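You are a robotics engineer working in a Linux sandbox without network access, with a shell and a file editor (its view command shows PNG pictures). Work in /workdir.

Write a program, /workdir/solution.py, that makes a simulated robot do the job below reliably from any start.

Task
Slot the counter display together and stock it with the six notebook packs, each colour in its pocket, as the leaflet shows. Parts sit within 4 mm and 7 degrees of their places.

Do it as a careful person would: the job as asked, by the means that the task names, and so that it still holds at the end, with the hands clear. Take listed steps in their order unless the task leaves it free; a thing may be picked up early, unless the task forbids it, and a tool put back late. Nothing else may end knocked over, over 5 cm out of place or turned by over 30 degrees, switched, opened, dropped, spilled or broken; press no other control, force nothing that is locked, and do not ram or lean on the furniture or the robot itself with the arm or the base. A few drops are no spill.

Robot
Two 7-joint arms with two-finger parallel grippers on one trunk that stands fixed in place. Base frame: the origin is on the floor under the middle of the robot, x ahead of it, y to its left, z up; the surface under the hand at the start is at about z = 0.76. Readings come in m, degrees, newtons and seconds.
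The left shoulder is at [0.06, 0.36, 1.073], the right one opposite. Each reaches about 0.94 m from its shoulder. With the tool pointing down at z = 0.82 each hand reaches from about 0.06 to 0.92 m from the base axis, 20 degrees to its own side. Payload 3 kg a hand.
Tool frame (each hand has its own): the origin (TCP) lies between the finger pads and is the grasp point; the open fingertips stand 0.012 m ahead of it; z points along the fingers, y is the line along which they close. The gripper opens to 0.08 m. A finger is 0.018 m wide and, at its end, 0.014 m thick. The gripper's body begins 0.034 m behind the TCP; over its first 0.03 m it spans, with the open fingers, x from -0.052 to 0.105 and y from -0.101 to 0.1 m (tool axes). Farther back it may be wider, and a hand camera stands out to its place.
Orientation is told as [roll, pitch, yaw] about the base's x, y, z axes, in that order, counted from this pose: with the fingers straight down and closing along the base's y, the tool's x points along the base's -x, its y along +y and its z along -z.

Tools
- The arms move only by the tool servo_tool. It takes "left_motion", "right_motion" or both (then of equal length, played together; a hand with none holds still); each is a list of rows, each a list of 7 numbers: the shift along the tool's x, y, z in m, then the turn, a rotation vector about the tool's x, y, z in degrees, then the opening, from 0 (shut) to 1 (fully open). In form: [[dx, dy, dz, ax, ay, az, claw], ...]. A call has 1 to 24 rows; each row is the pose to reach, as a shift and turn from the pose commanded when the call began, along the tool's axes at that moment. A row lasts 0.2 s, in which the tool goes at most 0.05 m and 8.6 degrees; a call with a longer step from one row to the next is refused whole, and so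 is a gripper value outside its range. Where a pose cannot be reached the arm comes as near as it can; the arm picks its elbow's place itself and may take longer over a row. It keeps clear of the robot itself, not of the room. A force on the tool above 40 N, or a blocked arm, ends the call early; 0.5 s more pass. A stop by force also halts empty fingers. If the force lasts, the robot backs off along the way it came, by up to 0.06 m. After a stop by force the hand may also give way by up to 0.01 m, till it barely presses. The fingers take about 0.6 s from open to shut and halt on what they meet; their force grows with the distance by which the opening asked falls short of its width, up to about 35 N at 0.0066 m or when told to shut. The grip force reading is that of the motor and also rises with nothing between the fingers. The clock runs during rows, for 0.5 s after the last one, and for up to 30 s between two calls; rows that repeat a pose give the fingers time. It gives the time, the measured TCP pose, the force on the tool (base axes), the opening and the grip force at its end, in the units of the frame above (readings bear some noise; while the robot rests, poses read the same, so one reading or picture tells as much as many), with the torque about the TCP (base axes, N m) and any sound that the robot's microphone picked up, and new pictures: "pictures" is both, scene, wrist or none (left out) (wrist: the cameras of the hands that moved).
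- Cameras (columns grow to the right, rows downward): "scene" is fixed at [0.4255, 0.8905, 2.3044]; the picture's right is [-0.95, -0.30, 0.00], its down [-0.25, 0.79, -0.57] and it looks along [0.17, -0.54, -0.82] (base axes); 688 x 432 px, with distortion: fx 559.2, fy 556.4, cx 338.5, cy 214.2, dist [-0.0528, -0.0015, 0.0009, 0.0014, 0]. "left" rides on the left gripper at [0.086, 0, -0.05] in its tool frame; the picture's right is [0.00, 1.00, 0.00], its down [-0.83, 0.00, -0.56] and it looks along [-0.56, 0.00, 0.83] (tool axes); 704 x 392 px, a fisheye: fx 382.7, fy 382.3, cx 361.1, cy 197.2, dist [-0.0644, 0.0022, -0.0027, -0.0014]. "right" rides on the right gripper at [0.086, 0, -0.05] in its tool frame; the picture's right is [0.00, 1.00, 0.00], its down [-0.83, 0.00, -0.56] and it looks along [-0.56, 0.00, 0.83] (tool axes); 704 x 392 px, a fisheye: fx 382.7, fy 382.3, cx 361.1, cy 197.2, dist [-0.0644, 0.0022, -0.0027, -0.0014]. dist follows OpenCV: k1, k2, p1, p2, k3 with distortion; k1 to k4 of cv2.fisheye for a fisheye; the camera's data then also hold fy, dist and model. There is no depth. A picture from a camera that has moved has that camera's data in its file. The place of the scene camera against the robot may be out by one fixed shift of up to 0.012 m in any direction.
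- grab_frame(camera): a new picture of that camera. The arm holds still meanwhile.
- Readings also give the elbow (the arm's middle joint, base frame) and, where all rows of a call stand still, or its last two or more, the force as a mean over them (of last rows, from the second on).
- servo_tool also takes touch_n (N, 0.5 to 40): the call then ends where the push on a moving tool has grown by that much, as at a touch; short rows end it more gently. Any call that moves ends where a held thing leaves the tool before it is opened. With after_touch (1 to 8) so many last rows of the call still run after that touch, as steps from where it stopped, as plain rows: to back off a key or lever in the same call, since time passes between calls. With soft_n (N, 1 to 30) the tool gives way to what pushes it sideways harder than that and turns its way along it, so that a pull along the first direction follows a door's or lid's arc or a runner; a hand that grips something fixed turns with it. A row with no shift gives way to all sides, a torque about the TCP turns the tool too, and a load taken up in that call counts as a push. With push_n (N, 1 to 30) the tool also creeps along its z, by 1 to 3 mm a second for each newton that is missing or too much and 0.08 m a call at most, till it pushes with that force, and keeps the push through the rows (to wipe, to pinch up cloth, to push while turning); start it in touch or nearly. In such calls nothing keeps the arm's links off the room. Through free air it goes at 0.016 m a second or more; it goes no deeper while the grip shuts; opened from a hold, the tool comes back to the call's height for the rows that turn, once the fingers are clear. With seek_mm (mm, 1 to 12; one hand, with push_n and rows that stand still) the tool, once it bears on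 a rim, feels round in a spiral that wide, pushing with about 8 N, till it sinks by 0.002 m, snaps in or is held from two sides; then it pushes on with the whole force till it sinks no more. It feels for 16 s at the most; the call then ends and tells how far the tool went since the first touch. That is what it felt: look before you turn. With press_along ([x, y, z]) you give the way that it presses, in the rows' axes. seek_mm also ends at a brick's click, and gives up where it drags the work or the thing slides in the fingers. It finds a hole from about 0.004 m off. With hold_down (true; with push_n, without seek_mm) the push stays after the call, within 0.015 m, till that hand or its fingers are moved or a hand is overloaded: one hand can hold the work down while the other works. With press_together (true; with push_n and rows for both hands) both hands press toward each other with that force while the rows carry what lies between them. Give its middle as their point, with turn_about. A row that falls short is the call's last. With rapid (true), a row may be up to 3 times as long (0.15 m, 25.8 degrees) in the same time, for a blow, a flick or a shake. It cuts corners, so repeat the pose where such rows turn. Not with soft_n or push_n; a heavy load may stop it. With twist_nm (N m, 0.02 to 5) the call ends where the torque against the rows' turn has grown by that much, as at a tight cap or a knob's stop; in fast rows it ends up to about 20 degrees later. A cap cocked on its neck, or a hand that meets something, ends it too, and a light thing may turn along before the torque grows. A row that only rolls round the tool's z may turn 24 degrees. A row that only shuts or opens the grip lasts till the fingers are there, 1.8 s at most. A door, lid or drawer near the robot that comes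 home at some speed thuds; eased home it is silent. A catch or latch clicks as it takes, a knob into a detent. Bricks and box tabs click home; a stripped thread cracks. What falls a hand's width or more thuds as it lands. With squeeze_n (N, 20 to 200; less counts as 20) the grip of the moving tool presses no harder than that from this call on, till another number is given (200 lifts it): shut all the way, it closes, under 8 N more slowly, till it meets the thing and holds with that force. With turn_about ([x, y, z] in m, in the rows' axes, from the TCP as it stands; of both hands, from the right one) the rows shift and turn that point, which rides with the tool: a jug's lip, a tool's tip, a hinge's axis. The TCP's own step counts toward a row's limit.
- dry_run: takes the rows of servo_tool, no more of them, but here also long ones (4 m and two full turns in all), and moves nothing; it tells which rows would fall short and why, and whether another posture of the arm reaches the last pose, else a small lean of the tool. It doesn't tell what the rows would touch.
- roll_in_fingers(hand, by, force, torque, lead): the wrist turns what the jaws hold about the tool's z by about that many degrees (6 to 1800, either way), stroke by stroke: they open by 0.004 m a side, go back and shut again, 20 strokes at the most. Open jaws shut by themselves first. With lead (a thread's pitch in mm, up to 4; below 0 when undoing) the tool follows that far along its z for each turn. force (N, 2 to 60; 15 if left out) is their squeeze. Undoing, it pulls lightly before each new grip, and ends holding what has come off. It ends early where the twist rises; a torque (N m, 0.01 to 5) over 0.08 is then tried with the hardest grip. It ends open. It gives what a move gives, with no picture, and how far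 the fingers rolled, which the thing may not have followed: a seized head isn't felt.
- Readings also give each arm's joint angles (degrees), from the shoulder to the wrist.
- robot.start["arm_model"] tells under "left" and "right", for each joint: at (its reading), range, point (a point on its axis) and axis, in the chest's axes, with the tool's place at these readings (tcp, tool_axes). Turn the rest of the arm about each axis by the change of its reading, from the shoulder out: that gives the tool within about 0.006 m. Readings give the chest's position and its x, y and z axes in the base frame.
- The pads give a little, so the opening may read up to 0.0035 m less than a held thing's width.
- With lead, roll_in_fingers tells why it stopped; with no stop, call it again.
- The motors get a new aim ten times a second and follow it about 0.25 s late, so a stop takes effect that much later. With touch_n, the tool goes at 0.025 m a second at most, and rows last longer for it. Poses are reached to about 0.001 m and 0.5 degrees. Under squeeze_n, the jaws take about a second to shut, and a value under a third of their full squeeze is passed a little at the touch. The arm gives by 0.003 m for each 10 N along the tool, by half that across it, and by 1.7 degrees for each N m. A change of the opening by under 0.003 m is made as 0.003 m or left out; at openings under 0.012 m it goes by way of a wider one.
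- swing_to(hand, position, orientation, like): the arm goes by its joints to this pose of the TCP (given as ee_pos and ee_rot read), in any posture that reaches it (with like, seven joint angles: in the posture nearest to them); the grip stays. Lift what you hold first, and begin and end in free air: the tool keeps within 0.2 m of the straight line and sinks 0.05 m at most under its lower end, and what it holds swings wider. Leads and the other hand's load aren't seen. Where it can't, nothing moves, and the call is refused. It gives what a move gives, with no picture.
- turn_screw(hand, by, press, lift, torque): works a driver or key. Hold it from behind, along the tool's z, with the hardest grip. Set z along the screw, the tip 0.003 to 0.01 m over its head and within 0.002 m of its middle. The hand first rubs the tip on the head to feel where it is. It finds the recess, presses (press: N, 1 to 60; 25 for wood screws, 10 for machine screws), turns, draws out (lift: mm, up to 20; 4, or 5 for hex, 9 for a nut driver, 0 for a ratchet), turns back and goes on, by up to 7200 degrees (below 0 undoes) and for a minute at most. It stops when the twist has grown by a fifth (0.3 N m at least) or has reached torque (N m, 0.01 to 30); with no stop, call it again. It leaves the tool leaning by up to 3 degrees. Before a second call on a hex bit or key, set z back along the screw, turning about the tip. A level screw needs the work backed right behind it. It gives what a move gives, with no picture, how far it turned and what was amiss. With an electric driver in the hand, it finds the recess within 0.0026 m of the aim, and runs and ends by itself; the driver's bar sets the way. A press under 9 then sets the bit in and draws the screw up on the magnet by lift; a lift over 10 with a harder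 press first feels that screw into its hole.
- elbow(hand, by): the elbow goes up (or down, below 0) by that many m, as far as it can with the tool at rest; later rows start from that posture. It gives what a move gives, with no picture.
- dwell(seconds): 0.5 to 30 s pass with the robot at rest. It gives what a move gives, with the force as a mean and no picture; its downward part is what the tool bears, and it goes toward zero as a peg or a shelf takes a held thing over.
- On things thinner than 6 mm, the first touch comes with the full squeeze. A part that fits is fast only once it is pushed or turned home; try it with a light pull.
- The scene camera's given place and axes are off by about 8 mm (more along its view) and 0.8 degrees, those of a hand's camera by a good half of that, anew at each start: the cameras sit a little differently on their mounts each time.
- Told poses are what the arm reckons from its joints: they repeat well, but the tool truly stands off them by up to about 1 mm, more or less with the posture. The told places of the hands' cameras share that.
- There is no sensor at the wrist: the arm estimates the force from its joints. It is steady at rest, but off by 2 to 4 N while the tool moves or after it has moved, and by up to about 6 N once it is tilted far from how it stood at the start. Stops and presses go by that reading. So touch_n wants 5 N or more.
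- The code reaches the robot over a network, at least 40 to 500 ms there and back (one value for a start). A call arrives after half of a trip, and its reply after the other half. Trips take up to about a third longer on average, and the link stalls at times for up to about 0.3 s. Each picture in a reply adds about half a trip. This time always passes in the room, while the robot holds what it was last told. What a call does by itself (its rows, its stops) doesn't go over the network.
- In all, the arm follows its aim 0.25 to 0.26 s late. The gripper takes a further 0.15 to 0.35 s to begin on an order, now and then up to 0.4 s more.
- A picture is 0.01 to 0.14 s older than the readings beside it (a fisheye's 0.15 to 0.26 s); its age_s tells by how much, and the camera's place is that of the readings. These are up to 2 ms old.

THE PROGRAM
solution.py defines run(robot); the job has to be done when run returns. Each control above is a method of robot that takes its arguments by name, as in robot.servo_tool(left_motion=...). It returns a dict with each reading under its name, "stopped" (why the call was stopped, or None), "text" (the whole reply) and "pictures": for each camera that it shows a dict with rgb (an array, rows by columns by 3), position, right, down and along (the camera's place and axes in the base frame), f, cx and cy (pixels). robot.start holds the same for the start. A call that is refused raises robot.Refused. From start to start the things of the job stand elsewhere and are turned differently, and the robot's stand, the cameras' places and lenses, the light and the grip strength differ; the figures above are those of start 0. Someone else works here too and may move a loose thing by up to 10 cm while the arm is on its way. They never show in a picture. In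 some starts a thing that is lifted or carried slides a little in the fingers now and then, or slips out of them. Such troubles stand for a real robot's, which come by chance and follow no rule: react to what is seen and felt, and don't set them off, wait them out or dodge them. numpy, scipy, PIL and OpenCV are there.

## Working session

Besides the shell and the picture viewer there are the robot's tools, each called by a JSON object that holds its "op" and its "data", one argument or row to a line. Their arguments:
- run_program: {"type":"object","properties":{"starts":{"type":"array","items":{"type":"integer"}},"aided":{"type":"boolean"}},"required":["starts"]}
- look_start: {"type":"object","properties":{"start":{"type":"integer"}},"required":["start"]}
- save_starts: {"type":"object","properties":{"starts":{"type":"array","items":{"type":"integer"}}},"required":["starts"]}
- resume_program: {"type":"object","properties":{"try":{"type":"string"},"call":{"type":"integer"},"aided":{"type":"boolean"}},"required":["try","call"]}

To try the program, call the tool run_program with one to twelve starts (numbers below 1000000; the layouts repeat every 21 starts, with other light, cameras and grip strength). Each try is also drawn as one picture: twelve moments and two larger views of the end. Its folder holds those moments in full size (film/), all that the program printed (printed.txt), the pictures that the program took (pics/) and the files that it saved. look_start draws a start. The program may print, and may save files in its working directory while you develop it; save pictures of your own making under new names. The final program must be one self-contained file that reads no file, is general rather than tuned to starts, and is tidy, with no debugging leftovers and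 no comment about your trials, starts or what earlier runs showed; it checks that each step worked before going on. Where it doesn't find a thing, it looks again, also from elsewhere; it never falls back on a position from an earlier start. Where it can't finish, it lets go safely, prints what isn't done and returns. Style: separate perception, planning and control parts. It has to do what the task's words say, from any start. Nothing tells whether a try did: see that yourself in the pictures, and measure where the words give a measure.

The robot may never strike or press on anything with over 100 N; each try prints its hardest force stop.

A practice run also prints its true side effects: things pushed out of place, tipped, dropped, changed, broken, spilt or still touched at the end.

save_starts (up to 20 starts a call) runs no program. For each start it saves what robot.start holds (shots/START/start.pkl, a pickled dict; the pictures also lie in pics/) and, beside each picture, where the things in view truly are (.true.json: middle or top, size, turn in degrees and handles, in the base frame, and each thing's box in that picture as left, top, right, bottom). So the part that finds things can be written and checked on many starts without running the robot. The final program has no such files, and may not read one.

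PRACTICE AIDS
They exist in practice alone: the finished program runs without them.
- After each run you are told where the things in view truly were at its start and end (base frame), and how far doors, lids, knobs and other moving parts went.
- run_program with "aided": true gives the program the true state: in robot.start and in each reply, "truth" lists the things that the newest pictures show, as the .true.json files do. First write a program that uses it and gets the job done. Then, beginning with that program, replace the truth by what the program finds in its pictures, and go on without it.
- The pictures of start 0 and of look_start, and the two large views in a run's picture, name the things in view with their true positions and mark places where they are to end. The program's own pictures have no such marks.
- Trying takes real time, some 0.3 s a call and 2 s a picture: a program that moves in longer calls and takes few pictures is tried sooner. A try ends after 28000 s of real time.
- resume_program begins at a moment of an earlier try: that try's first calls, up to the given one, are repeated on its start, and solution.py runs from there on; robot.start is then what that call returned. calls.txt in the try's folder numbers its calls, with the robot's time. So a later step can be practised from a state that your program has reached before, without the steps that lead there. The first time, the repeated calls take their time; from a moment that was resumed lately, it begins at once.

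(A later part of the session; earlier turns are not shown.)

```bash
cd /workdir; ls -la . src dev runs; wc -l src/*.py
```

```text
.:
total 40
drwxr-xr-x  9 agent agent 4096 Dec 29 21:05 .
drwxr-xr-x 22 root  root  4096 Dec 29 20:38 ..
drwxr-xr-x  2 agent agent 4096 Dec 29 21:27 dev
drwxr-xr-x  2 agent agent 4096 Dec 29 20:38 pics
drwxr-xr-x 11 agent agent 4096 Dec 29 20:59 runs
drwxr-xr-x 22 agent agent 4096 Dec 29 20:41 shots
-rw-r--r--  1 agent agent 3280 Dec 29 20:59 solution.py
drwxr-xr-x  2 agent agent 4096 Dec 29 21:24 src
drwxr-xr-x  3 agent agent 4096 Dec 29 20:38 start0
drwxr-xr-x  2 agent agent 4096 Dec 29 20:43 v

dev:
total 132
drwxr-xr-x 2 agent agent  4096 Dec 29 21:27 .
drwxr-xr-x 9 agent agent  4096 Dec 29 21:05 ..
-rw-r--r-- 1 agent agent  1619 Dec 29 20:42 base.py
-rw-r--r-- 1 agent agent   176 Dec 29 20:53 he0_left.npy
-rw-r--r-- 1 agent agent   176 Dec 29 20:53 he0_right.npy
-rw-r--r-- 1 agent agent  2913 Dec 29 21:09 lay.py
-rw-r--r-- 1 agent agent 26509 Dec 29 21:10 layouts.pkl
-rw-r--r-- 1 agent agent  1191 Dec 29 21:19 lib.py
-rw-r--r-- 1 agent agent  1593 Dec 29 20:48 m1.py
-rw-r--r-- 1 agent agent  1559 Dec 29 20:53 m2.py
-rw-r--r-- 1 agent agent  1580 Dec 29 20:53 m3.py
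-rw-r--r-- 1 agent agent  1301 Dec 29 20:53 m4.py
-rw-r--r-- 1 agent agent   752 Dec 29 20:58 m5.py
-rw-r--r-- 1 agent agent  1313 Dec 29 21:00 m6.py
-rw-r--r-- 1 agent agent  1818 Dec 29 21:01 m7.py
-rw-r--r-- 1 agent agent  2427 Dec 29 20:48 meas.py
-rw-r--r-- 1 agent agent  2116 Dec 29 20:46 mini.py
-rw-r--r-- 1 agent agent  3331 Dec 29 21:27 paper.py
-rw-r--r-- 1 agent agent  1046 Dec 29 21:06 pfit.py
-rw-r--r-- 1 agent agent   434 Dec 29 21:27 pp.sh
-rw-r--r-- 1 agent agent   533 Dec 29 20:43 show.py
-rw-r--r-- 1 agent agent  1168 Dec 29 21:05 t1.py
-rw-r--r-- 1 agent agent  1291 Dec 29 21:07 t2.py
-rw-r--r-- 1 agent agent  1279 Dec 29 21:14 t3.py
-rw-r--r-- 1 agent agent  1311 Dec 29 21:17 t4.py
-rw-r--r-- 1 agent agent   505 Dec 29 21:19 t5.py
-rw-r--r-- 1 agent agent   175 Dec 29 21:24 t6.py

runs:
total 44
drwxr-xr-x 11 agent agent 4096 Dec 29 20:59 .
drwxr-xr-x  9 agent agent 4096 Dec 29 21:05 ..
drwxr-xr-x  4 agent agent 4096 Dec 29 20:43 002_start0
drwxr-xr-x  4 agent agent 4096 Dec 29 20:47 003_start0
drwxr-xr-x  4 agent agent 4096 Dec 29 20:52 004_start0
drwxr-xr-x  4 agent agent 4096 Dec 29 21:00 005_start0
drwxr-xr-x  4 agent agent 4096 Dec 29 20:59 005_start1
drwxr-xr-x  4 agent agent 4096 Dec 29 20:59 005_start12
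drwxr-xr-x  4 agent agent 4096 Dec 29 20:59 005_start17
drwxr-xr-x  4 agent agent 4096 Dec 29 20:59 005_start4
drwxr-xr-x  4 agent agent 4096 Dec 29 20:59 005_start9

src:
total 100
drwxr-xr-x 2 agent agent  4096 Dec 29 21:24 .
drwxr-xr-x 9 agent agent  4096 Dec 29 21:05 ..
-rw-r--r-- 1 agent agent 13539 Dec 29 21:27 a_model.py
-rw-r--r-- 1 agent agent 20861 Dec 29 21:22 b_perception.py
-rw-r--r-- 1 agent agent 17226 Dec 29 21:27 c_planning.py
-rw-r--r-- 1 agent agent  3556 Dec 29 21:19 d_control.py
-rw-r--r-- 1 agent agent 26490 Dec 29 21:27 e_job.py
  347 src/a_model.py
  416 src/b_perception.py
  345 src/c_planning.py
   80 src/d_control.py
  547 src/e_job.py
 1735 total
```

```bash
cd /workdir; cat src/a_model.py
```

```text
"""Builds the counter display and stocks it, step by step as its leaflet shows.

Parts of this file:
  MODEL       shapes of the kit, of its racks and of the hands; the leaflet's places
  PERCEPTION  finds those shapes in the hand cameras' pictures
  PLANNING    reach, clearance, routes, grasps and the building site
  CONTROL     moves the arms and the fingers
  JOB         the leaflet's steps, each one checked before the next
"""
import itertools

import cv2
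import numpy as np
from scipy.optimize import linear_sum_assignment
from scipy.spatial.transform import Rotation

# ======================================================================================
# MODEL
# A thing's frame: origin in the middle of its foot, x to the right, y to the back, z up.
# Lengths are in m and angles in degrees.
# ======================================================================================

TABLE_Z = 0.76
HANDS = ("left", "right")
EX, EY, EZ = np.eye(3)


def pose(position=(0, 0, 0), yaw=0.0, pitch=0.0, roll=0.0):
    matrix = np.eye(4)
    matrix[:3, :3] = Rotation.from_euler("xyz", [roll, pitch, yaw], degrees=True).as_matrix()
    matrix[:3, 3] = position
    return matrix


def step_pose(step):
    """The pose(s) of a shift and a rotation vector, given as six numbers."""
    step = np.asarray(step, float)
    matrix = np.zeros(step.shape[:-1] + (4, 4))
    matrix[..., :3, :3] = Rotation.from_rotvec(step[..., 3:], degrees=True).as_matrix()
    matrix[..., :3, 3] = step[..., :3]
    matrix[..., 3, 3] = 1
    return matrix


def pose_step(matrix):
    return np.r_[matrix[:3, 3], Rotation.from_matrix(matrix[:3, :3]).as_rotvec(degrees=True)]


def inverse(matrix):
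    result = np.eye(4)
    result[:3, :3] = matrix[:3, :3].T
    result[:3, 3] = -matrix[:3, :3].T @ matrix[:3, 3]
    return result


def rigid(matrix):
    """The pose, rid of the rounding errors that products of poses gather."""
    result, turn = matrix.copy(), matrix[:3, :3]
    result[:3, :3] = 1.5 * turn - 0.5 * turn @ turn.T @ turn
    return result


def apply(matrix, points):
    return np.asarray(points) @ matrix[:3, :3].T + matrix[:3, 3]


def raised(matrix, height):
    return pose((0, 0, height)) @ matrix


def blend(start, end, share):
    return start @ step_pose(pose_step(inverse(start) @ end) * share)


def gap_between(first, second):
    """Distance and angle between two poses."""
    step = pose_step(inverse(first) @ second)
    return np.linalg.norm(step[:3]), np.linalg.norm(step[3:])


def yaw_of(matrix):
    return np.degrees(np.arctan2(matrix[1, 0], matrix[0, 0]))


def wrap(angle, period=360.0):
    return (angle + period / 2) % period - period / 2


def unit(vector):
    vector = np.asarray(vector, float)
    return vector / np.maximum(np.linalg.norm(vector, axis=-1, keepdims=True), 1e-12)


class Shape:
    """Boxes that fill a thing, and points along its edges with the two faces that meet there."""

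    SPACING = 0.004

    def __init__(self):
        self.lows, self.highs = np.zeros((0, 3)), np.zeros((0, 3))
        self.edges = np.zeros((0, 6, 3))  # point, direction, then normal and breadth of each face

    @property
    def size(self):
        return self.highs.max(0) - self.lows.min(0)

    @property
    def middle(self):
        return (self.highs.max(0) + self.lows.min(0)) / 2

    def fill(self, low, high):
        self.lows, self.highs = np.vstack([self.lows, low]), np.vstack([self.highs, high])
        return self

    def edge(self, start, end, *faces):
        start, end = np.asarray(start, float), np.asarray(end, float)
        count = max(1, round(np.linalg.norm(end - start) / self.SPACING))
        rows = np.tile([start, unit(end - start), *faces], (count, 1, 1))
        rows[:, 0] += np.outer((np.arange(count) + 0.5) / count, end - start)
        self.edges = np.concatenate([self.edges, rows])

    def box(self, low, high, along=(0, 1, 2), foot=True):
        """A box with its edges along the given axes."""
        ends, size, axes = np.array([low, high], float), np.subtract(high, low), np.eye(3)
        for axis in along:
            a, b = [i for i in range(3) if i != axis]
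            for i, j in itertools.product((0, 1), repeat=2):
                if b == 2 and j == 0 and not foot:
                    continue
                start = ends[0].copy()
                start[a], start[b] = ends[i, a], ends[j, b]
                out_a, out_b = axes[a] * (2 * i - 1), axes[b] * (2 * j - 1)
                self.edge(start, start + axes[axis] * size[axis],
                          out_a, -out_b * size[b], out_b, -out_a * size[a])
        return self.fill(low, high)

    def block(self, x, y, top, bottom=0.0, at=(0, 0), **options):
        return self.box([at[0] - x / 2, at[1] - y / 2, bottom],
                        [at[0] + x / 2, at[1] + y / 2, top], **options)

    def recess(self, at, x, y, top, depth):
        """The rim of a slot or hole in a top face."""
        for out, half, run in ((EX, x / 2, EY * y / 2), (EY, y / 2, EX * x / 2)):
            for side in (-1, 1):
                middle = np.array([*at, top]) + side * half * out
                self.edge(middle - run, middle + run, EZ, side * out * 0.015, -side * out, -EZ * depth)

    def plate(self, outline, thickness):
        """A flat part in the x-z plane; the outline runs anticlockwise."""
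        corners = np.array([[x, 0, z] for x, z in outline])
        sides = np.roll(corners, -1, 0) - corners
        outs, half = unit(np.cross(EY, sides)), EY * thickness / 2
        for i, (corner, side, out) in enumerate(zip(corners, sides, outs)):
            if np.linalg.norm(side) > 0.003:
                for face in (-1, 1):
                    self.edge(corner + face * half, corner + side + face * half,
                              face * EY, -out * 0.02, out, -face * 2 * half)
            if unit(sides[i - 1]) @ out > 0.3:
                self.edge(corner - half, corner + half, out, side, outs[i - 1], -sides[i - 1])
        return self


PLATE = 0.004                                   # thickness of panels and boards
PLINTH_TOP, SLOT_DEPTH = 0.026, 0.018
SLOT_X, SLOT_Y = (-0.11, 0.0, 0.11), -0.0105
HOLE_X, HOLE_Y = (-0.055, 0.055), 0.0745
NOTCH_AT = (-0.0567, -0.0189, 0.0189, 0.0567)   # along a panel, from its low end
BOARD_HEIGHT = {"price board": 0.045, "low board": 0.075, "high board": 0.105, "tall board": 0.135}
POST_SIDE, POST_LENGTH, POST_SLOT = 0.014, 0.2535, 0.025
RACK_FLOOR = 0.006


def plinth_shape():
    shape = Shape().block(0.27, 0.193, PLINTH_TOP)
    for x in SLOT_X:
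        shape.recess((x, SLOT_Y), 0.0046, 0.1412, PLINTH_TOP, SLOT_DEPTH)
    for x in HOLE_X:
        shape.recess((x, HOLE_Y), 0.0148, 0.0148, PLINTH_TOP, SLOT_DEPTH)
    return shape


def panel_shape():
    shape, flat, notch, bevel, t = Shape(), 0.0133, 0.0024, 0.0018, PLATE / 2
    outline = [(-0.07, bevel), (-0.07 + bevel, 0), (0.07 - bevel, 0), (0.07, bevel)]
    for at, height in reversed(list(zip(NOTCH_AT, BOARD_HEIGHT.values()))):
        top = height + SLOT_DEPTH
        outline += [(at + flat, top), (at + notch + bevel, top), (at + notch, top - bevel),
                    (at + notch, top - 0.028), (at - notch, top - 0.028), (at - notch, top - bevel),
                    (at - notch - bevel, top), (at - flat, top)]
        shape.fill([at - flat, -t, 0], [at - notch, t, top])
        shape.fill([at - notch, -t, 0], [at + notch, t, top - 0.028])
        shape.fill([at + notch, -t, 0], [at + flat, t, top])
        if at < NOTCH_AT[-1]:
            shape.fill([at + flat, -t, 0], [at + flat + 0.0056, t, top + 0.007])
            shape.fill([at + flat + 0.0056, -t, 0], [at + flat + 0.0112, t, top + 0.022])
    return shape.plate(outline, PLATE)


def board_shape(height, slots=SLOT_X):
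    shape, slot, bevel, t, deep = Shape(), 0.0024, 0.0018, PLATE / 2, height - 0.0275
    outline, left = [(-0.125, height), (-0.125, 0)], -0.125
    for x in slots:
        outline += [(x - slot - bevel, 0), (x - slot, bevel), (x - slot, deep),
                    (x + slot, deep), (x + slot, bevel), (x + slot + bevel, 0)]
        shape.fill([left, -t, 0], [x - slot, t, height])
        shape.fill([x - slot, -t, deep], [x + slot, t, height])
        left = x + slot
    shape.fill([left, -t, 0], [0.125, t, height])
    return shape.plate(outline + [(0.125, 0), (0.125, height)], PLATE)


def post_shape():
    """Its slot runs along its y."""
    half, slot, bevel, top, floor = POST_SIDE / 2, 0.0024, 0.0012, POST_LENGTH, POST_LENGTH - POST_SLOT
    side = [(half, 0), (half, top), (slot + bevel, top), (slot, top - bevel), (slot, floor)]
    shape = Shape().plate(side + [(-x, z) for x, z in reversed(side)], POST_SIDE)
    shape.fill([-half, -half, 0], [half, half, floor])
    return shape.fill([-half, -half, floor], [-slot, half, top]).fill([slot, -half, floor], [half, half, top])


def pack_shape():
    tray = Shape().block(0.1, 0.03, 0.034)
    return tray.block(0.09, 0.029, 0.147, 0.034, foot=False)


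def board_rack_shape():
    shape = Shape().block(0.2, 0.297, RACK_FLOOR, along=(1,))
    for row, side in itertools.product(range(8), (-1, 1)):
        shape.block(0.2, 0.006, 0.022, RACK_FLOOR, (0, -0.14 + 0.04 * row + side * 0.0055), foot=False)
    return shape


def pack_rack_shape():
    shape = Shape().block(0.252, 0.166, RACK_FLOOR, along=(1,))
    for y, side in itertools.product((-0.06, 0, 0.06), (-1, 1)):
        shape.block(0.252, 0.006, 0.026, RACK_FLOOR, (0, y + side * 0.02), foot=False)
    return shape


SHAPES = {
    "plinth": plinth_shape(),
    "panel": panel_shape(),
    **{name: board_shape(height) for name, height in BOARD_HEIGHT.items()},
    "header": board_shape(0.075, ()),
    "low riser": Shape().block(0.101, 0.03, 0.03),
    "tall riser": Shape().block(0.101, 0.03, 0.06),
    "pack": pack_shape(),
    "post": post_shape(),
    "board rack": board_rack_shape(),
    "pack rack": pack_rack_shape(),
    "post stand": Shape().block(0.15, 0.06, 0.005, foot=False).block(0.15, 0.04, 0.0335, 0.005, foot=False),
}

# Colours as (red - green, blue - green) over the sum, after balancing on the table.
COLOURS = {
    "white": (0.0, -0.01), "wood": (0.11, -0.11), "yellow": (0.12, -0.38), "navy": (-0.10, 0.30),
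    "red": (0.52, 0.0), "pink": (0.28, 0.12), "purple": (0.32, 0.23), "blue": (-0.28, 0.29),
    "green": (-0.42, -0.33), "orange": (0.30, -0.29),
}
KIND_COLOUR = {"panel": "navy", "header": "yellow", "pack": "white", **dict.fromkeys(BOARD_HEIGHT, "white")}

# The leaflet's pockets, by rows from the front, each as (left, right).
POCKETS = (("blue", "orange"), ("red", "green"), ("pink", "purple"))
POCKET_FLOOR = (0.0, 0.03, 0.06)

# What the racks hold, and where.
BOARD_RACK = [(kind, pose((-0.009 * (kind == "panel"), -0.14 + 0.04 * row, RACK_FLOOR)))
              for row, kind in enumerate(("price board", "header", "low board", "high board",
                                          "panel", "panel", "panel", "tall board"))]
PACK_RACK = [("pack", pose((x, y, RACK_FLOOR))) for y in (-0.06, 0, 0.06) for x in (-0.065, 0.065)]
POST_STAND = [("post", pose((x, 0, RACK_FLOOR), yaw=90)) for x in (-0.04, 0.04)]


def panel_place(x):
    return pose((x, SLOT_Y, PLINTH_TOP - SLOT_DEPTH), yaw=90)


def board_place(kind):
    return pose((0, SLOT_Y + NOTCH_AT[list(BOARD_HEIGHT).index(kind)], PLINTH_TOP))


def pocket_place(row, side, height=0.0):
    y = SLOT_Y + (NOTCH_AT[row] + NOTCH_AT[row + 1]) / 2
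    return pose(((-0.055, 0.055)[side], y, PLINTH_TOP + height))


def post_place(x):
    return pose((x, HOLE_Y, PLINTH_TOP - SLOT_DEPTH), yaw=90)


HEADER_PLACE = pose((0, HOLE_Y, PLINTH_TOP - SLOT_DEPTH + POST_LENGTH - POST_SLOT))


class Body:
    """A thing in the room, where it is believed to be."""

    def __init__(self, kind, place, shape=None):
        self.kind, self.pose = kind, place
        self.shape = shape or SHAPES[kind]
        self.colour = KIND_COLOUR.get(kind, "wood")
        self.name = kind

    @property
    def middle(self):
        return apply(self.pose, self.shape.middle)


def loaded(kind, contents=()):
    """A thing that stands on the table, followed by the things that it holds."""
    return [Body(kind, np.eye(4)), *(Body(part, place) for part, place in contents)]


def move_bodies(bodies, motion):
    for body in bodies:
        body.pose = rigid(motion @ body.pose)


def place_bodies(bodies, place):
    """Puts the first body at the place, and takes the others along."""
    move_bodies(bodies, place @ inverse(bodies[0].pose))


FULL_OPENING, FINGER_TIP = 0.08, 0.012


def finger_shape(opening):
    shape = Shape()
    for side in (-1, 1):
        for x, inner, outer, z0, z1 in ((0.009, 0, 0.017, 0.003, FINGER_TIP),
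                                        (0.0095, 0, 0.021, -0.009, 0.003),
                                        (0.0105, 0.002, 0.0265, -0.034, -0.009)):
            y0, y1 = sorted((side * (opening / 2 + inner), side * (opening / 2 + outer)))
            shape.fill([-x, y0, z0], [x, y1, z1])
    return shape


PALM = (Shape()
        .fill([-0.021, -0.102, -0.05], [0.021, 0.102, -0.034])
        .fill([-0.032, -0.104, -0.105], [0.032, 0.104, -0.05])
        .fill([-0.053, -0.04, -0.075], [-0.028, 0.04, -0.034])
        .fill([0.03, -0.015, -0.1], [0.07, 0.015, -0.055])
        .fill([0.065, -0.025, -0.075], [0.106, 0.025, -0.034])
        .fill([-0.05, -0.05, -0.28], [0.05, 0.05, -0.105]))


def hand_bodies(tool, opening):
    return [Body("fingers", tool, finger_shape(opening)), Body("palm", tool, PALM)]
```

```bash
cd /workdir; cat src/b_perception.py
```

```text
# ======================================================================================
# PERCEPTION
# ======================================================================================

WORK_AREA = ((0.33, 1.08), (-0.68, 0.68))

# How a thing on the table is first spotted: a colour, the heights at which it shows, its blur,
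# where on the thing it is, the thing's possible turns, and how far off the spot may be.
ANY_TURN, HALF_TURN, FACING = range(0, 360, 30), range(0, 180, 30), range(-150, -29, 30)
CLUES = {
    "plinth": ("wood", [0.026], 0.045, (0, 0), ANY_TURN, 0.045),
    "board rack": ("navy", [0.09, 0.12], 0.025, (0, 0.06), FACING, 0.06),
    "pack rack": ("cover", [0.1, 0.13], 0.05, (0, 0), FACING, 0.07),
    "post stand": ("wood", [0.15, 0.18, 0.21, 0.24], 0.004, (0.04, 0), ANY_TURN, 0.025),
    "low riser": ("wood", [0.025], 0.012, (0, 0), HALF_TURN, 0.03),
    "tall riser": ("wood", [0.045], 0.012, (0, 0), HALF_TURN, 0.03),
}


class View:
    """One picture of a hand's fisheye camera, with that camera's place."""

    BINS = 8

    def __init__(self, picture, hand, mount, tools, openings):
        self.hand, self.rgb = hand, np.asarray(picture["rgb"])
        axes = np.array([picture["right"], picture["down"], picture["along"]], float).T
        self.told = np.eye(4)
        self.told[:3, :3] = Rotation.from_matrix(axes).as_matrix()
        self.told[:3, 3] = picture["position"]
        self.pose = self.told @ mount
        self.focus = np.array([picture["f"], picture.get("fy", picture["f"])], np.float32)
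        self.centre = np.array([picture["cx"], picture["cy"]], np.float32)
        self.dist = [float(k) for k in picture["dist"][:4]]
        self.limit = np.array(self.rgb.shape[1::-1]) - 1
        self.hands = [body for h in HANDS for body in hand_bodies(tools[h], openings[h])
                      if h != hand or body.kind == "fingers"]
        self.image = np.sqrt(cv2.GaussianBlur(self.rgb.astype(np.float32), (0, 0), 0.7) + 12) * 20
        self.maps = {}

    def project(self, points):
        return self.project_local(apply(inverse(self.pose), points))

    def project_local(self, local):
        radius = np.hypot(local[..., 0], local[..., 1]) + 1e-9
        angle = np.minimum(np.arctan2(radius, local[..., 2]), 1.4)
        a, (k1, k2, k3, k4) = angle * angle, self.dist
        scale = angle * (1 + a * (k1 + a * (k2 + a * (k3 + a * k4)))) / radius
        return local[..., :2] * scale[..., None] * self.focus + self.centre

    def shows(self, pixels, border=5):
        inside = np.all((pixels >= border) & (pixels <= self.limit - border), axis=-1)
        return inside & (np.linalg.norm(pixels - self.centre, axis=-1) < 0.97 * self.focus[0])

    def read(self, image, pixels):
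        """The image's values at the nearest pixels; nothing outside of it."""
        at = np.clip(pixels + 0.5, 0, self.limit).astype(np.int32)
        return image[at[..., 1], at[..., 0]]

    def chroma(self):
        if "chroma" not in self.maps:
            smooth = cv2.GaussianBlur(self.rgb.astype(np.float32), (0, 0), 1.0) + 2
            sample = smooth[::6, ::6].reshape(-1, 3)
            tint = np.abs(sample / sample.mean(1, keepdims=True) - 1).max(1)
            grey = sample[(tint < 0.13) & (sample[:, 1] > 70)]
            white = np.median(grey, 0) if len(grey) > 100 else np.array([175.0, 180.0, 172.0])
            red, green, blue = cv2.split(smooth / white.astype(np.float32))
            total = red + green + blue
            self.maps["chroma"] = ((red - green) / total, (blue - green) / total, total / 3)
        return self.maps["chroma"]

    def colour_map(self, colour, blur=0.0):
        """How much each pixel has that colour, from 0 to 1."""
        if (colour, blur) not in self.maps:
            if blur:
                result = cv2.GaussianBlur(self.colour_map(colour), (0, 0), blur)
            else:
                a, b, light = self.chroma()
                if colour == "cover":
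                    result = np.max([self.colour_map(c) for row in POCKETS for c in row], axis=0)
                else:
                    a0, b0 = COLOURS[colour]
                    width = 0.045 + 0.2 * np.hypot(a0, b0)
                    result = 1 / (1 + (((a - a0) ** 2 + (b - b0) ** 2) / np.float32(width ** 2)) ** 3)
                    floor = {"white": 0.3, "wood": 0.12}.get(colour, 0.04)
                    result *= np.clip(light / floor - 0.5, 0, 1)
                result[[0, -1]], result[:, [0, -1]] = 0, 0
            self.maps[colour, blur] = result
        return self.maps[colour, blur]

    def edge_maps(self, blur=0.0):
        """For each direction across an edge, how much of such an edge each pixel shows."""
        if ("edges", blur) not in self.maps:
            if blur:
                size = 2 * int(blur) + 1
                result = [cv2.GaussianBlur(cv2.dilate(m, np.ones((size, size))), (0, 0), blur * 0.7)
                          for m in self.edge_maps()]
            else:
                gx, gy = (cv2.Sobel(self.image, cv2.CV_32F, *d, scale=0.125) for d in ((1, 0), (0, 1)))
                xx, xy, yy = (cv2.GaussianBlur((p * q).sum(2), (0, 0), 0.7)
                              for p, q in ((gx, gx), (gx, gy), (gy, gy)))
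                result = []
                for angle in np.arange(self.BINS) * 2 * np.pi / self.BINS:
                    across = (xx - yy) * np.float32(np.cos(angle)) + xy * np.float32(2 * np.sin(angle))
                    across = np.sqrt(np.maximum(across - 0.4 * (xx + yy), 0))
                    result.append(across / (across + 5))
            result = np.array(result)
            result[:, [0, -1]], result[:, :, [0, -1]] = 0, 0
            self.maps["edges", blur] = result
        return self.maps["edges", blur]


def hidden(eye, points, body, margin):
    """Which points lie behind the body, grown by the margin, as seen from the eye."""
    to_local = inverse(body.pose)
    start = apply(to_local, eye)
    ray = apply(to_local, points) - start
    ray = 1 / np.where(np.abs(ray) < 1e-9, 1e-9, ray)

    def crossed(lows, highs, rays):
        one, two = (lows - margin - start) * rays[:, None], (highs + margin - start) * rays[:, None]
        enter, leave = np.minimum(one, two).max(2), np.maximum(one, two).min(2)
        return ((enter < leave) & (enter < 1) & (leave > 0)).any(1)

    lows, highs = body.shape.lows, body.shape.highs
    result = crossed(lows.min(0)[None], highs.max(0)[None], ray)
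    if len(lows) > 1 and result.any():
        result[result] = crossed(lows, highs, ray[result])
    return result


def in_sight(view, points, others, own=None):
    keep = view.shows(view.project(points))
    for body in [*view.hands, *others]:
        if keep.any():
            margin = -0.0003 if body is own else 0.002 if body in view.hands else 0.0007
            keep[keep] = ~hidden(view.pose[:3, 3], points[keep], body, margin)
    return keep


class Outline:
    """The points on a body's edges that a view should show."""

    def __init__(self, view, body, scene, most=400):
        self.view, self.body = view, body
        edges = body.shape.edges
        eye = apply(inverse(body.pose), view.pose[:3, 3])
        facing = np.einsum("nkj,nj->nk", edges[:, (2, 4)], eye - edges[:, 0]) > 0
        edges, facing = edges[facing.any(1)], facing[facing.any(1)]
        keep = in_sight(view, apply(body.pose, edges[:, 0]), {*scene, body}, body)
        edges, facing = edges[keep], facing[keep]
        pixels, along, *across = (view.project(apply(body.pose, edges[:, 0] + offset)) for offset in
                                  (0, edges[:, 1] * 1e-3, edges[:, 3] * 0.1, edges[:, 5] * 0.1))
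        normals = unit(along - pixels)[:, ::-1] * (1, -1)
        breadth = np.stack([((p - pixels) * normals).sum(1) * 10 for p in across], 1)
        rim = ~facing.all(1)
        inward = np.where(facing[:, 0], breadth[:, 0], breadth[:, 1])
        normals[inward > 0] *= -1
        keep = (rim | (np.abs(breadth).min(1) > 3.5)) & (np.linalg.norm(along - pixels, axis=1) > 0.25)
        keep = np.flatnonzero(keep)
        if len(keep) > most:
            keep = keep[np.linspace(0, len(keep) - 1, most).astype(int)]
        self.local, self.normals, self.rim = edges[keep, 0], normals[keep], rim[keep]

    def __len__(self):
        return len(self.local)

    @property
    def points(self):
        return apply(self.body.pose, self.local)

    def match(self, reach):
        """Looks across the edge for it: the pixels found, and how clear each is."""
        view, normals = self.view, self.normals
        pixels = view.project(self.points)
        offsets = np.arange(-reach - 1, reach + 1.01, 0.5)
        line = pixels[:, None] + offsets[:, None] * normals[:, None]
        profile = 0
        for side in (-1.5, 0, 1.5):
            at = (line + side * normals[:, None, ::-1] * (1, -1)).astype(np.float32)
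            profile = profile + cv2.remap(view.image, at[..., 0], at[..., 1], cv2.INTER_CUBIC,
                                          borderMode=cv2.BORDER_REPLICATE) / 3
        slope = np.linalg.norm(profile[:, 2:] - profile[:, :-2], axis=2)
        before, at, after = slope[:, :-2], slope[:, 1:-1], slope[:, 2:]
        offsets, line = offsets[2:-2], line[:, 2:-2]
        merit = np.where((at >= before) & (at > after), at / (at + 10), 0)
        merit = merit * np.exp(-(offsets / reach) ** 2)
        if self.body.colour != "white":
            colour, out = view.colour_map(self.body.colour), 2 * normals[:, None]
            contrast = view.read(colour, line - out) - view.read(colour, line + out)
            merit = merit * np.where(self.rim[:, None], 1 + 0.8 * contrast, 1)
        pick = np.arange(len(self)), merit.argmax(1)
        bend = np.minimum(before[pick] - 2 * at[pick] + after[pick], -1e-6)
        offset = offsets[pick[1]] + np.clip(0.25 * (before[pick] - after[pick]) / bend, -0.5, 0.5)
        clear = np.where(merit[pick] > 0, np.clip((at[pick] - 2.5) / 7, 0, 1), 0)
        return pixels + offset[:, None] * normals, clear

    def edginess(self, pixels, blur=0.0):
        """How much of an edge that runs the expected way the picture shows at those pixels."""
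        bins = np.rint(np.arctan2(self.normals[:, 1], self.normals[:, 0]) / np.pi * View.BINS)
        at = np.clip(pixels + 0.5, 0, self.view.limit).astype(np.int32)
        return self.view.edge_maps(blur)[bins.astype(int) % View.BINS, at[..., 1], at[..., 0]]

    def borne_out(self):
        found, _ = self.match(2.5)
        miss = np.linalg.norm(found - self.view.project(self.points), axis=1)
        return (miss < 1.3) & (self.edginess(found) > 0.25)


def outlines(views, bodies, scene, most=400):
    found = (Outline(view, body, scene, most) for view in views for body in bodies)
    return [outline for outline in found if len(outline)]


def support(views, bodies, scene):
    """The share of the expected edge points that the pictures bear out."""
    good = total = 0
    for outline in outlines(views, bodies, scene):
        good, total = good + outline.borne_out().sum(), total + len(outline)
    return good / (total + 5)


def search(views, bodies, scene, frame, spans, budget=4000, finest=1.5):
    """Moves the bodies as one, within +-spans along and about the frame's axes, to where
    edges and colours fit best. Returns the score of that fit."""
    lines = outlines(views, bodies, scene, max(30, 240 // len(bodies)))
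    if sum(map(len, lines)) < 10:
        return 0.0
    spans, to_frame = np.asarray(spans, float), inverse(frame)
    axes = np.flatnonzero(spans)

    def pixels_of(line, steps):
        to_camera = (inverse(line.view.pose) @ frame @ step_pose(steps) @ to_frame).astype(np.float32)
        local = line.points.astype(np.float32) @ to_camera[:, :3, :3].transpose(0, 2, 1)
        return line.view.project_local(local + to_camera[:, None, :3, 3])

    def score(steps, grain):
        total, blur = np.zeros(len(steps)), grain / 2 if grain > 2 else 0.0
        for line in lines:
            view, pixels = line.view, pixels_of(line, steps)
            total += line.edginess(pixels, blur).sum(1)
            if line.body.colour != "white" or line.body.kind == "pack":
                name = "cover" if line.body.kind == "pack" else line.body.colour
                colour, out = view.colour_map(name, blur), max(2, 0.7 * grain) * line.normals[line.rim]
                inside = view.read(colour, pixels[:, line.rim] - out)
                outside = view.read(colour, pixels[:, line.rim] + out)
                total += (inside - 0.7 * outside).sum(1) * (0.3 if name == "cover" else 0.8)
        return total / (sum(map(len, lines)) + 15)

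    probe = np.vstack([np.zeros(6), np.diag(spans * 0.01)[axes]])
    moved = np.concatenate([((p[1:] - p[0]) * line.normals).sum(2) for line in lines
                            for p in [pixels_of(line, probe)]], axis=1)
    range_px = np.percentile(np.abs(moved), 85, axis=1) * 100
    grain = finest
    while np.prod(2 * np.ceil(range_px / grain) + 1) > budget:
        grain *= 2
    counts = np.maximum(np.ceil(range_px / grain), 1).astype(int)
    stride = spans[axes] / counts

    def grid(ranges):
        steps = np.zeros((int(np.prod([len(r) for r in ranges])), 6))
        steps[:, axes] = np.array(list(itertools.product(*ranges))) * stride
        return steps

    steps = grid([range(-n, n + 1) for n in counts])
    while True:
        scores = score(steps, grain)
        best = np.argsort(-scores)[:24]
        if grain <= finest:
            break
        grain, stride = grain / 2, stride / 2
        steps = (steps[best, None] + grid([(-1, 0, 1)] * len(axes))).reshape(-1, 6)
        steps = np.unique(steps.round(7), axis=0)
    move_bodies(bodies, frame @ step_pose(steps[best[0]]) @ to_frame)
    return float(scores[best[0]])


class Freedom:
    """Six unknowns of a fit: bodies move together in a frame, or views each in their own.
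    The spread says how far along and about each axis they are expected to move."""

    def __init__(self, members, spread, frame=None):
        self.members, self.frame, self.moved = list(members), frame, np.zeros(6)
        self.spread = np.maximum(np.asarray(spread, float), [1e-6] * 3 + [1e-4] * 3)

    def slopes(self, line, points, gradient):
        """How the points' distances across their edges change with the six unknowns."""
        if line.body in self.members:
            frame, sign = self.frame, 1
        elif line.view in self.members:
            frame, sign = line.view.pose, -1
        else:
            return np.zeros((len(points), 6))
        turning = np.cross(points - frame[:3, 3], gradient) * np.pi / 180
        return sign * np.hstack([gradient @ frame[:3, :3], turning @ frame[:3, :3]])

    def move(self, step):
        self.moved += step
        if self.frame is None:
            for view in self.members:
                view.pose = view.pose @ step_pose(step)
        else:
            move_bodies(self.members, self.frame @ step_pose(step) @ inverse(self.frame))
            self.frame = rigid(self.frame @ step_pose(step))


def refine(views, bodies, scene, freedoms, reaches=(4, 2.5, 2)):
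    """Robust least squares on the distances between expected and seen edges.
    Returns the spread that is left in each freedom's unknowns."""
    spread = np.concatenate([freedom.spread for freedom in freedoms])
    normal = np.eye(len(spread))
    for reach in reaches:
        lines = outlines(views, bodies, scene)
        matches = [line.match(reach) for line in lines]
        for _ in range(3):
            normal = np.eye(len(spread))
            pull = -np.concatenate([freedom.moved for freedom in freedoms]) / spread
            for line, (found, clear) in zip(lines, matches):
                points = line.points
                pixels = line.view.project(points + np.vstack([np.zeros(3), np.eye(3) * 1e-5])[:, None])
                gradient = ((pixels[1:] - pixels[0]) * line.normals).sum(2).T * 1e5
                miss = ((found - pixels[0]) * line.normals).sum(1)
                slopes = np.hstack([f.slopes(line, points, gradient) for f in freedoms]) * spread
                weight = clear / (1 + (miss / (0.3 * reach)) ** 2)
                normal += slopes.T @ (slopes * weight[:, None])
                pull += slopes.T @ (weight * miss)
            step = np.linalg.solve(normal, pull) * spread
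            for freedom, part in zip(freedoms, step.reshape(-1, 6)):
                freedom.move(part)
    return (np.sqrt(np.diag(np.linalg.inv(normal))) * spread).reshape(-1, 6)


def on_table(bodies, shift=0.02, turn=10.0):
    """The freedom of bodies that stand on the table with the first of them."""
    return Freedom(bodies, [shift, shift, 0, 0, 0, turn], bodies[0].pose)


def unsteady(views, shift=0.0005, turn=0.1):
    """The freedoms of cameras that truly stand a little off their told places."""
    return [Freedom([view], [shift] * 3 + [turn] * 3) for view in views]


def colour_peaks(views, colour, heights, blur, scene, most):
    """Places on the table over which the views show that colour at those heights."""
    cell = 0.005
    x, y = np.meshgrid(np.arange(*WORK_AREA[0], cell), np.arange(*WORK_AREA[1], cell), indexing="ij")
    total, count = np.zeros(x.size), np.zeros(x.size)
    for view, height in itertools.product(views, heights):
        points = np.stack([x.ravel(), y.ravel(), np.full(x.size, TABLE_Z + height)], -1)
        seen = in_sight(view, points, [])
        shown = seen * view.read(view.colour_map(colour), view.project(points))
        lit = np.flatnonzero(shown > 0.1)
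        beyond = view.pose[:3, 3] + 1.5 * unit(points[lit] - view.pose[:3, 3])
        for body in scene:
            explained = lit[hidden(view.pose[:3, 3], beyond, body, 0.004)]
            seen[explained], shown[explained] = False, 0
        total, count = total + shown, count + seen
    level = total / np.maximum(count, 0.5 + len(heights) / 2)
    level = cv2.GaussianBlur(level.reshape(x.shape), (0, 0), blur / cell)
    peaks = []
    while len(peaks) < most and level.max() > 0.12:
        at = np.unravel_index(level.argmax(), level.shape)
        peaks.append(np.array([x[at], y[at], TABLE_Z]))
        level[np.hypot(x - x[at], y - y[at]) < 0.02 + 2 * blur] = 0
    return peaks


def hunt(views, bodies, scene, starts, shift, turn):
    """Tries the first body, with the others on it, near each start pose and leaves it at the best."""
    def search_from(start, spans, **options):
        place_bodies(bodies, start)
        return search(views, bodies, [*scene, *bodies], start, spans, **options), bodies[0].pose

    found = [search_from(start, [shift, shift, 0, 0, 0, turn], budget=600, finest=5.0) for start in starts]
    found.sort(key=lambda result: -result[0])
    found = [search_from(start, [0.01, 0.01, 0, 0, 0, 5], budget=600) for _, start in found[:5]]
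    if not found:
        return 0.0
    score, best = max(found, key=lambda result: result[0])
    place_bodies(bodies, best)
    refine(views, bodies, [*scene, *bodies], [on_table(bodies), *unsteady(views, 0.001, 0.2)])
    return score


def find(views, bodies, scene):
    """Looks for a thing that stands on the table, with what it holds, by its colour and then by
    its edges. Tells how well it fits."""
    colour, heights, blur, offset, yaws, shift = CLUES[bodies[0].kind]
    peaks = colour_peaks(views, colour, heights, blur, scene, 3)
    starts = [pose(peak, yaw) @ pose(-np.array([*offset, 0])) for peak in peaks for yaw in yaws]
    return hunt(views, bodies, scene, starts, shift, 15)


def find_loose(views, kinds, scene):
    """The best fitting loose thing of one of these kinds that is not yet part of the scene."""
    found = [(find(views, [body], scene), body) for body in (Body(kind, np.eye(4)) for kind in sorted(kinds))]
    found = [(score, body) for score, body in found if support(views, [body], scene) > 0.55]
    return max(found, key=lambda result: result[0])[1] if found else None


def pack_colours(views, packs, scene):
    """The colour of each pack's front cover; each colour is given once."""
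    names = [name for row in POCKETS for name in row]
    cover = np.array([[x, -0.0152, z] for x in np.linspace(-0.03, 0.035, 9) for z in np.linspace(0.05, 0.138, 12)])
    misfit = np.ones((len(packs), len(names)))
    for row, pack in enumerate(packs):
        points, tints = apply(pack.pose, cover), []
        for view in views:
            pixels = view.project(points[in_sight(view, points, scene, pack)])
            tints.extend(np.transpose([view.read(channel, pixels) for channel in view.chroma()[:2]]))
        if tints:
            misfit[row] = np.linalg.norm(np.median(tints, 0) - [COLOURS[name] for name in names], axis=1)
    _, columns = linear_sum_assignment(misfit ** 2)
    return [names[column] for column in columns]
```

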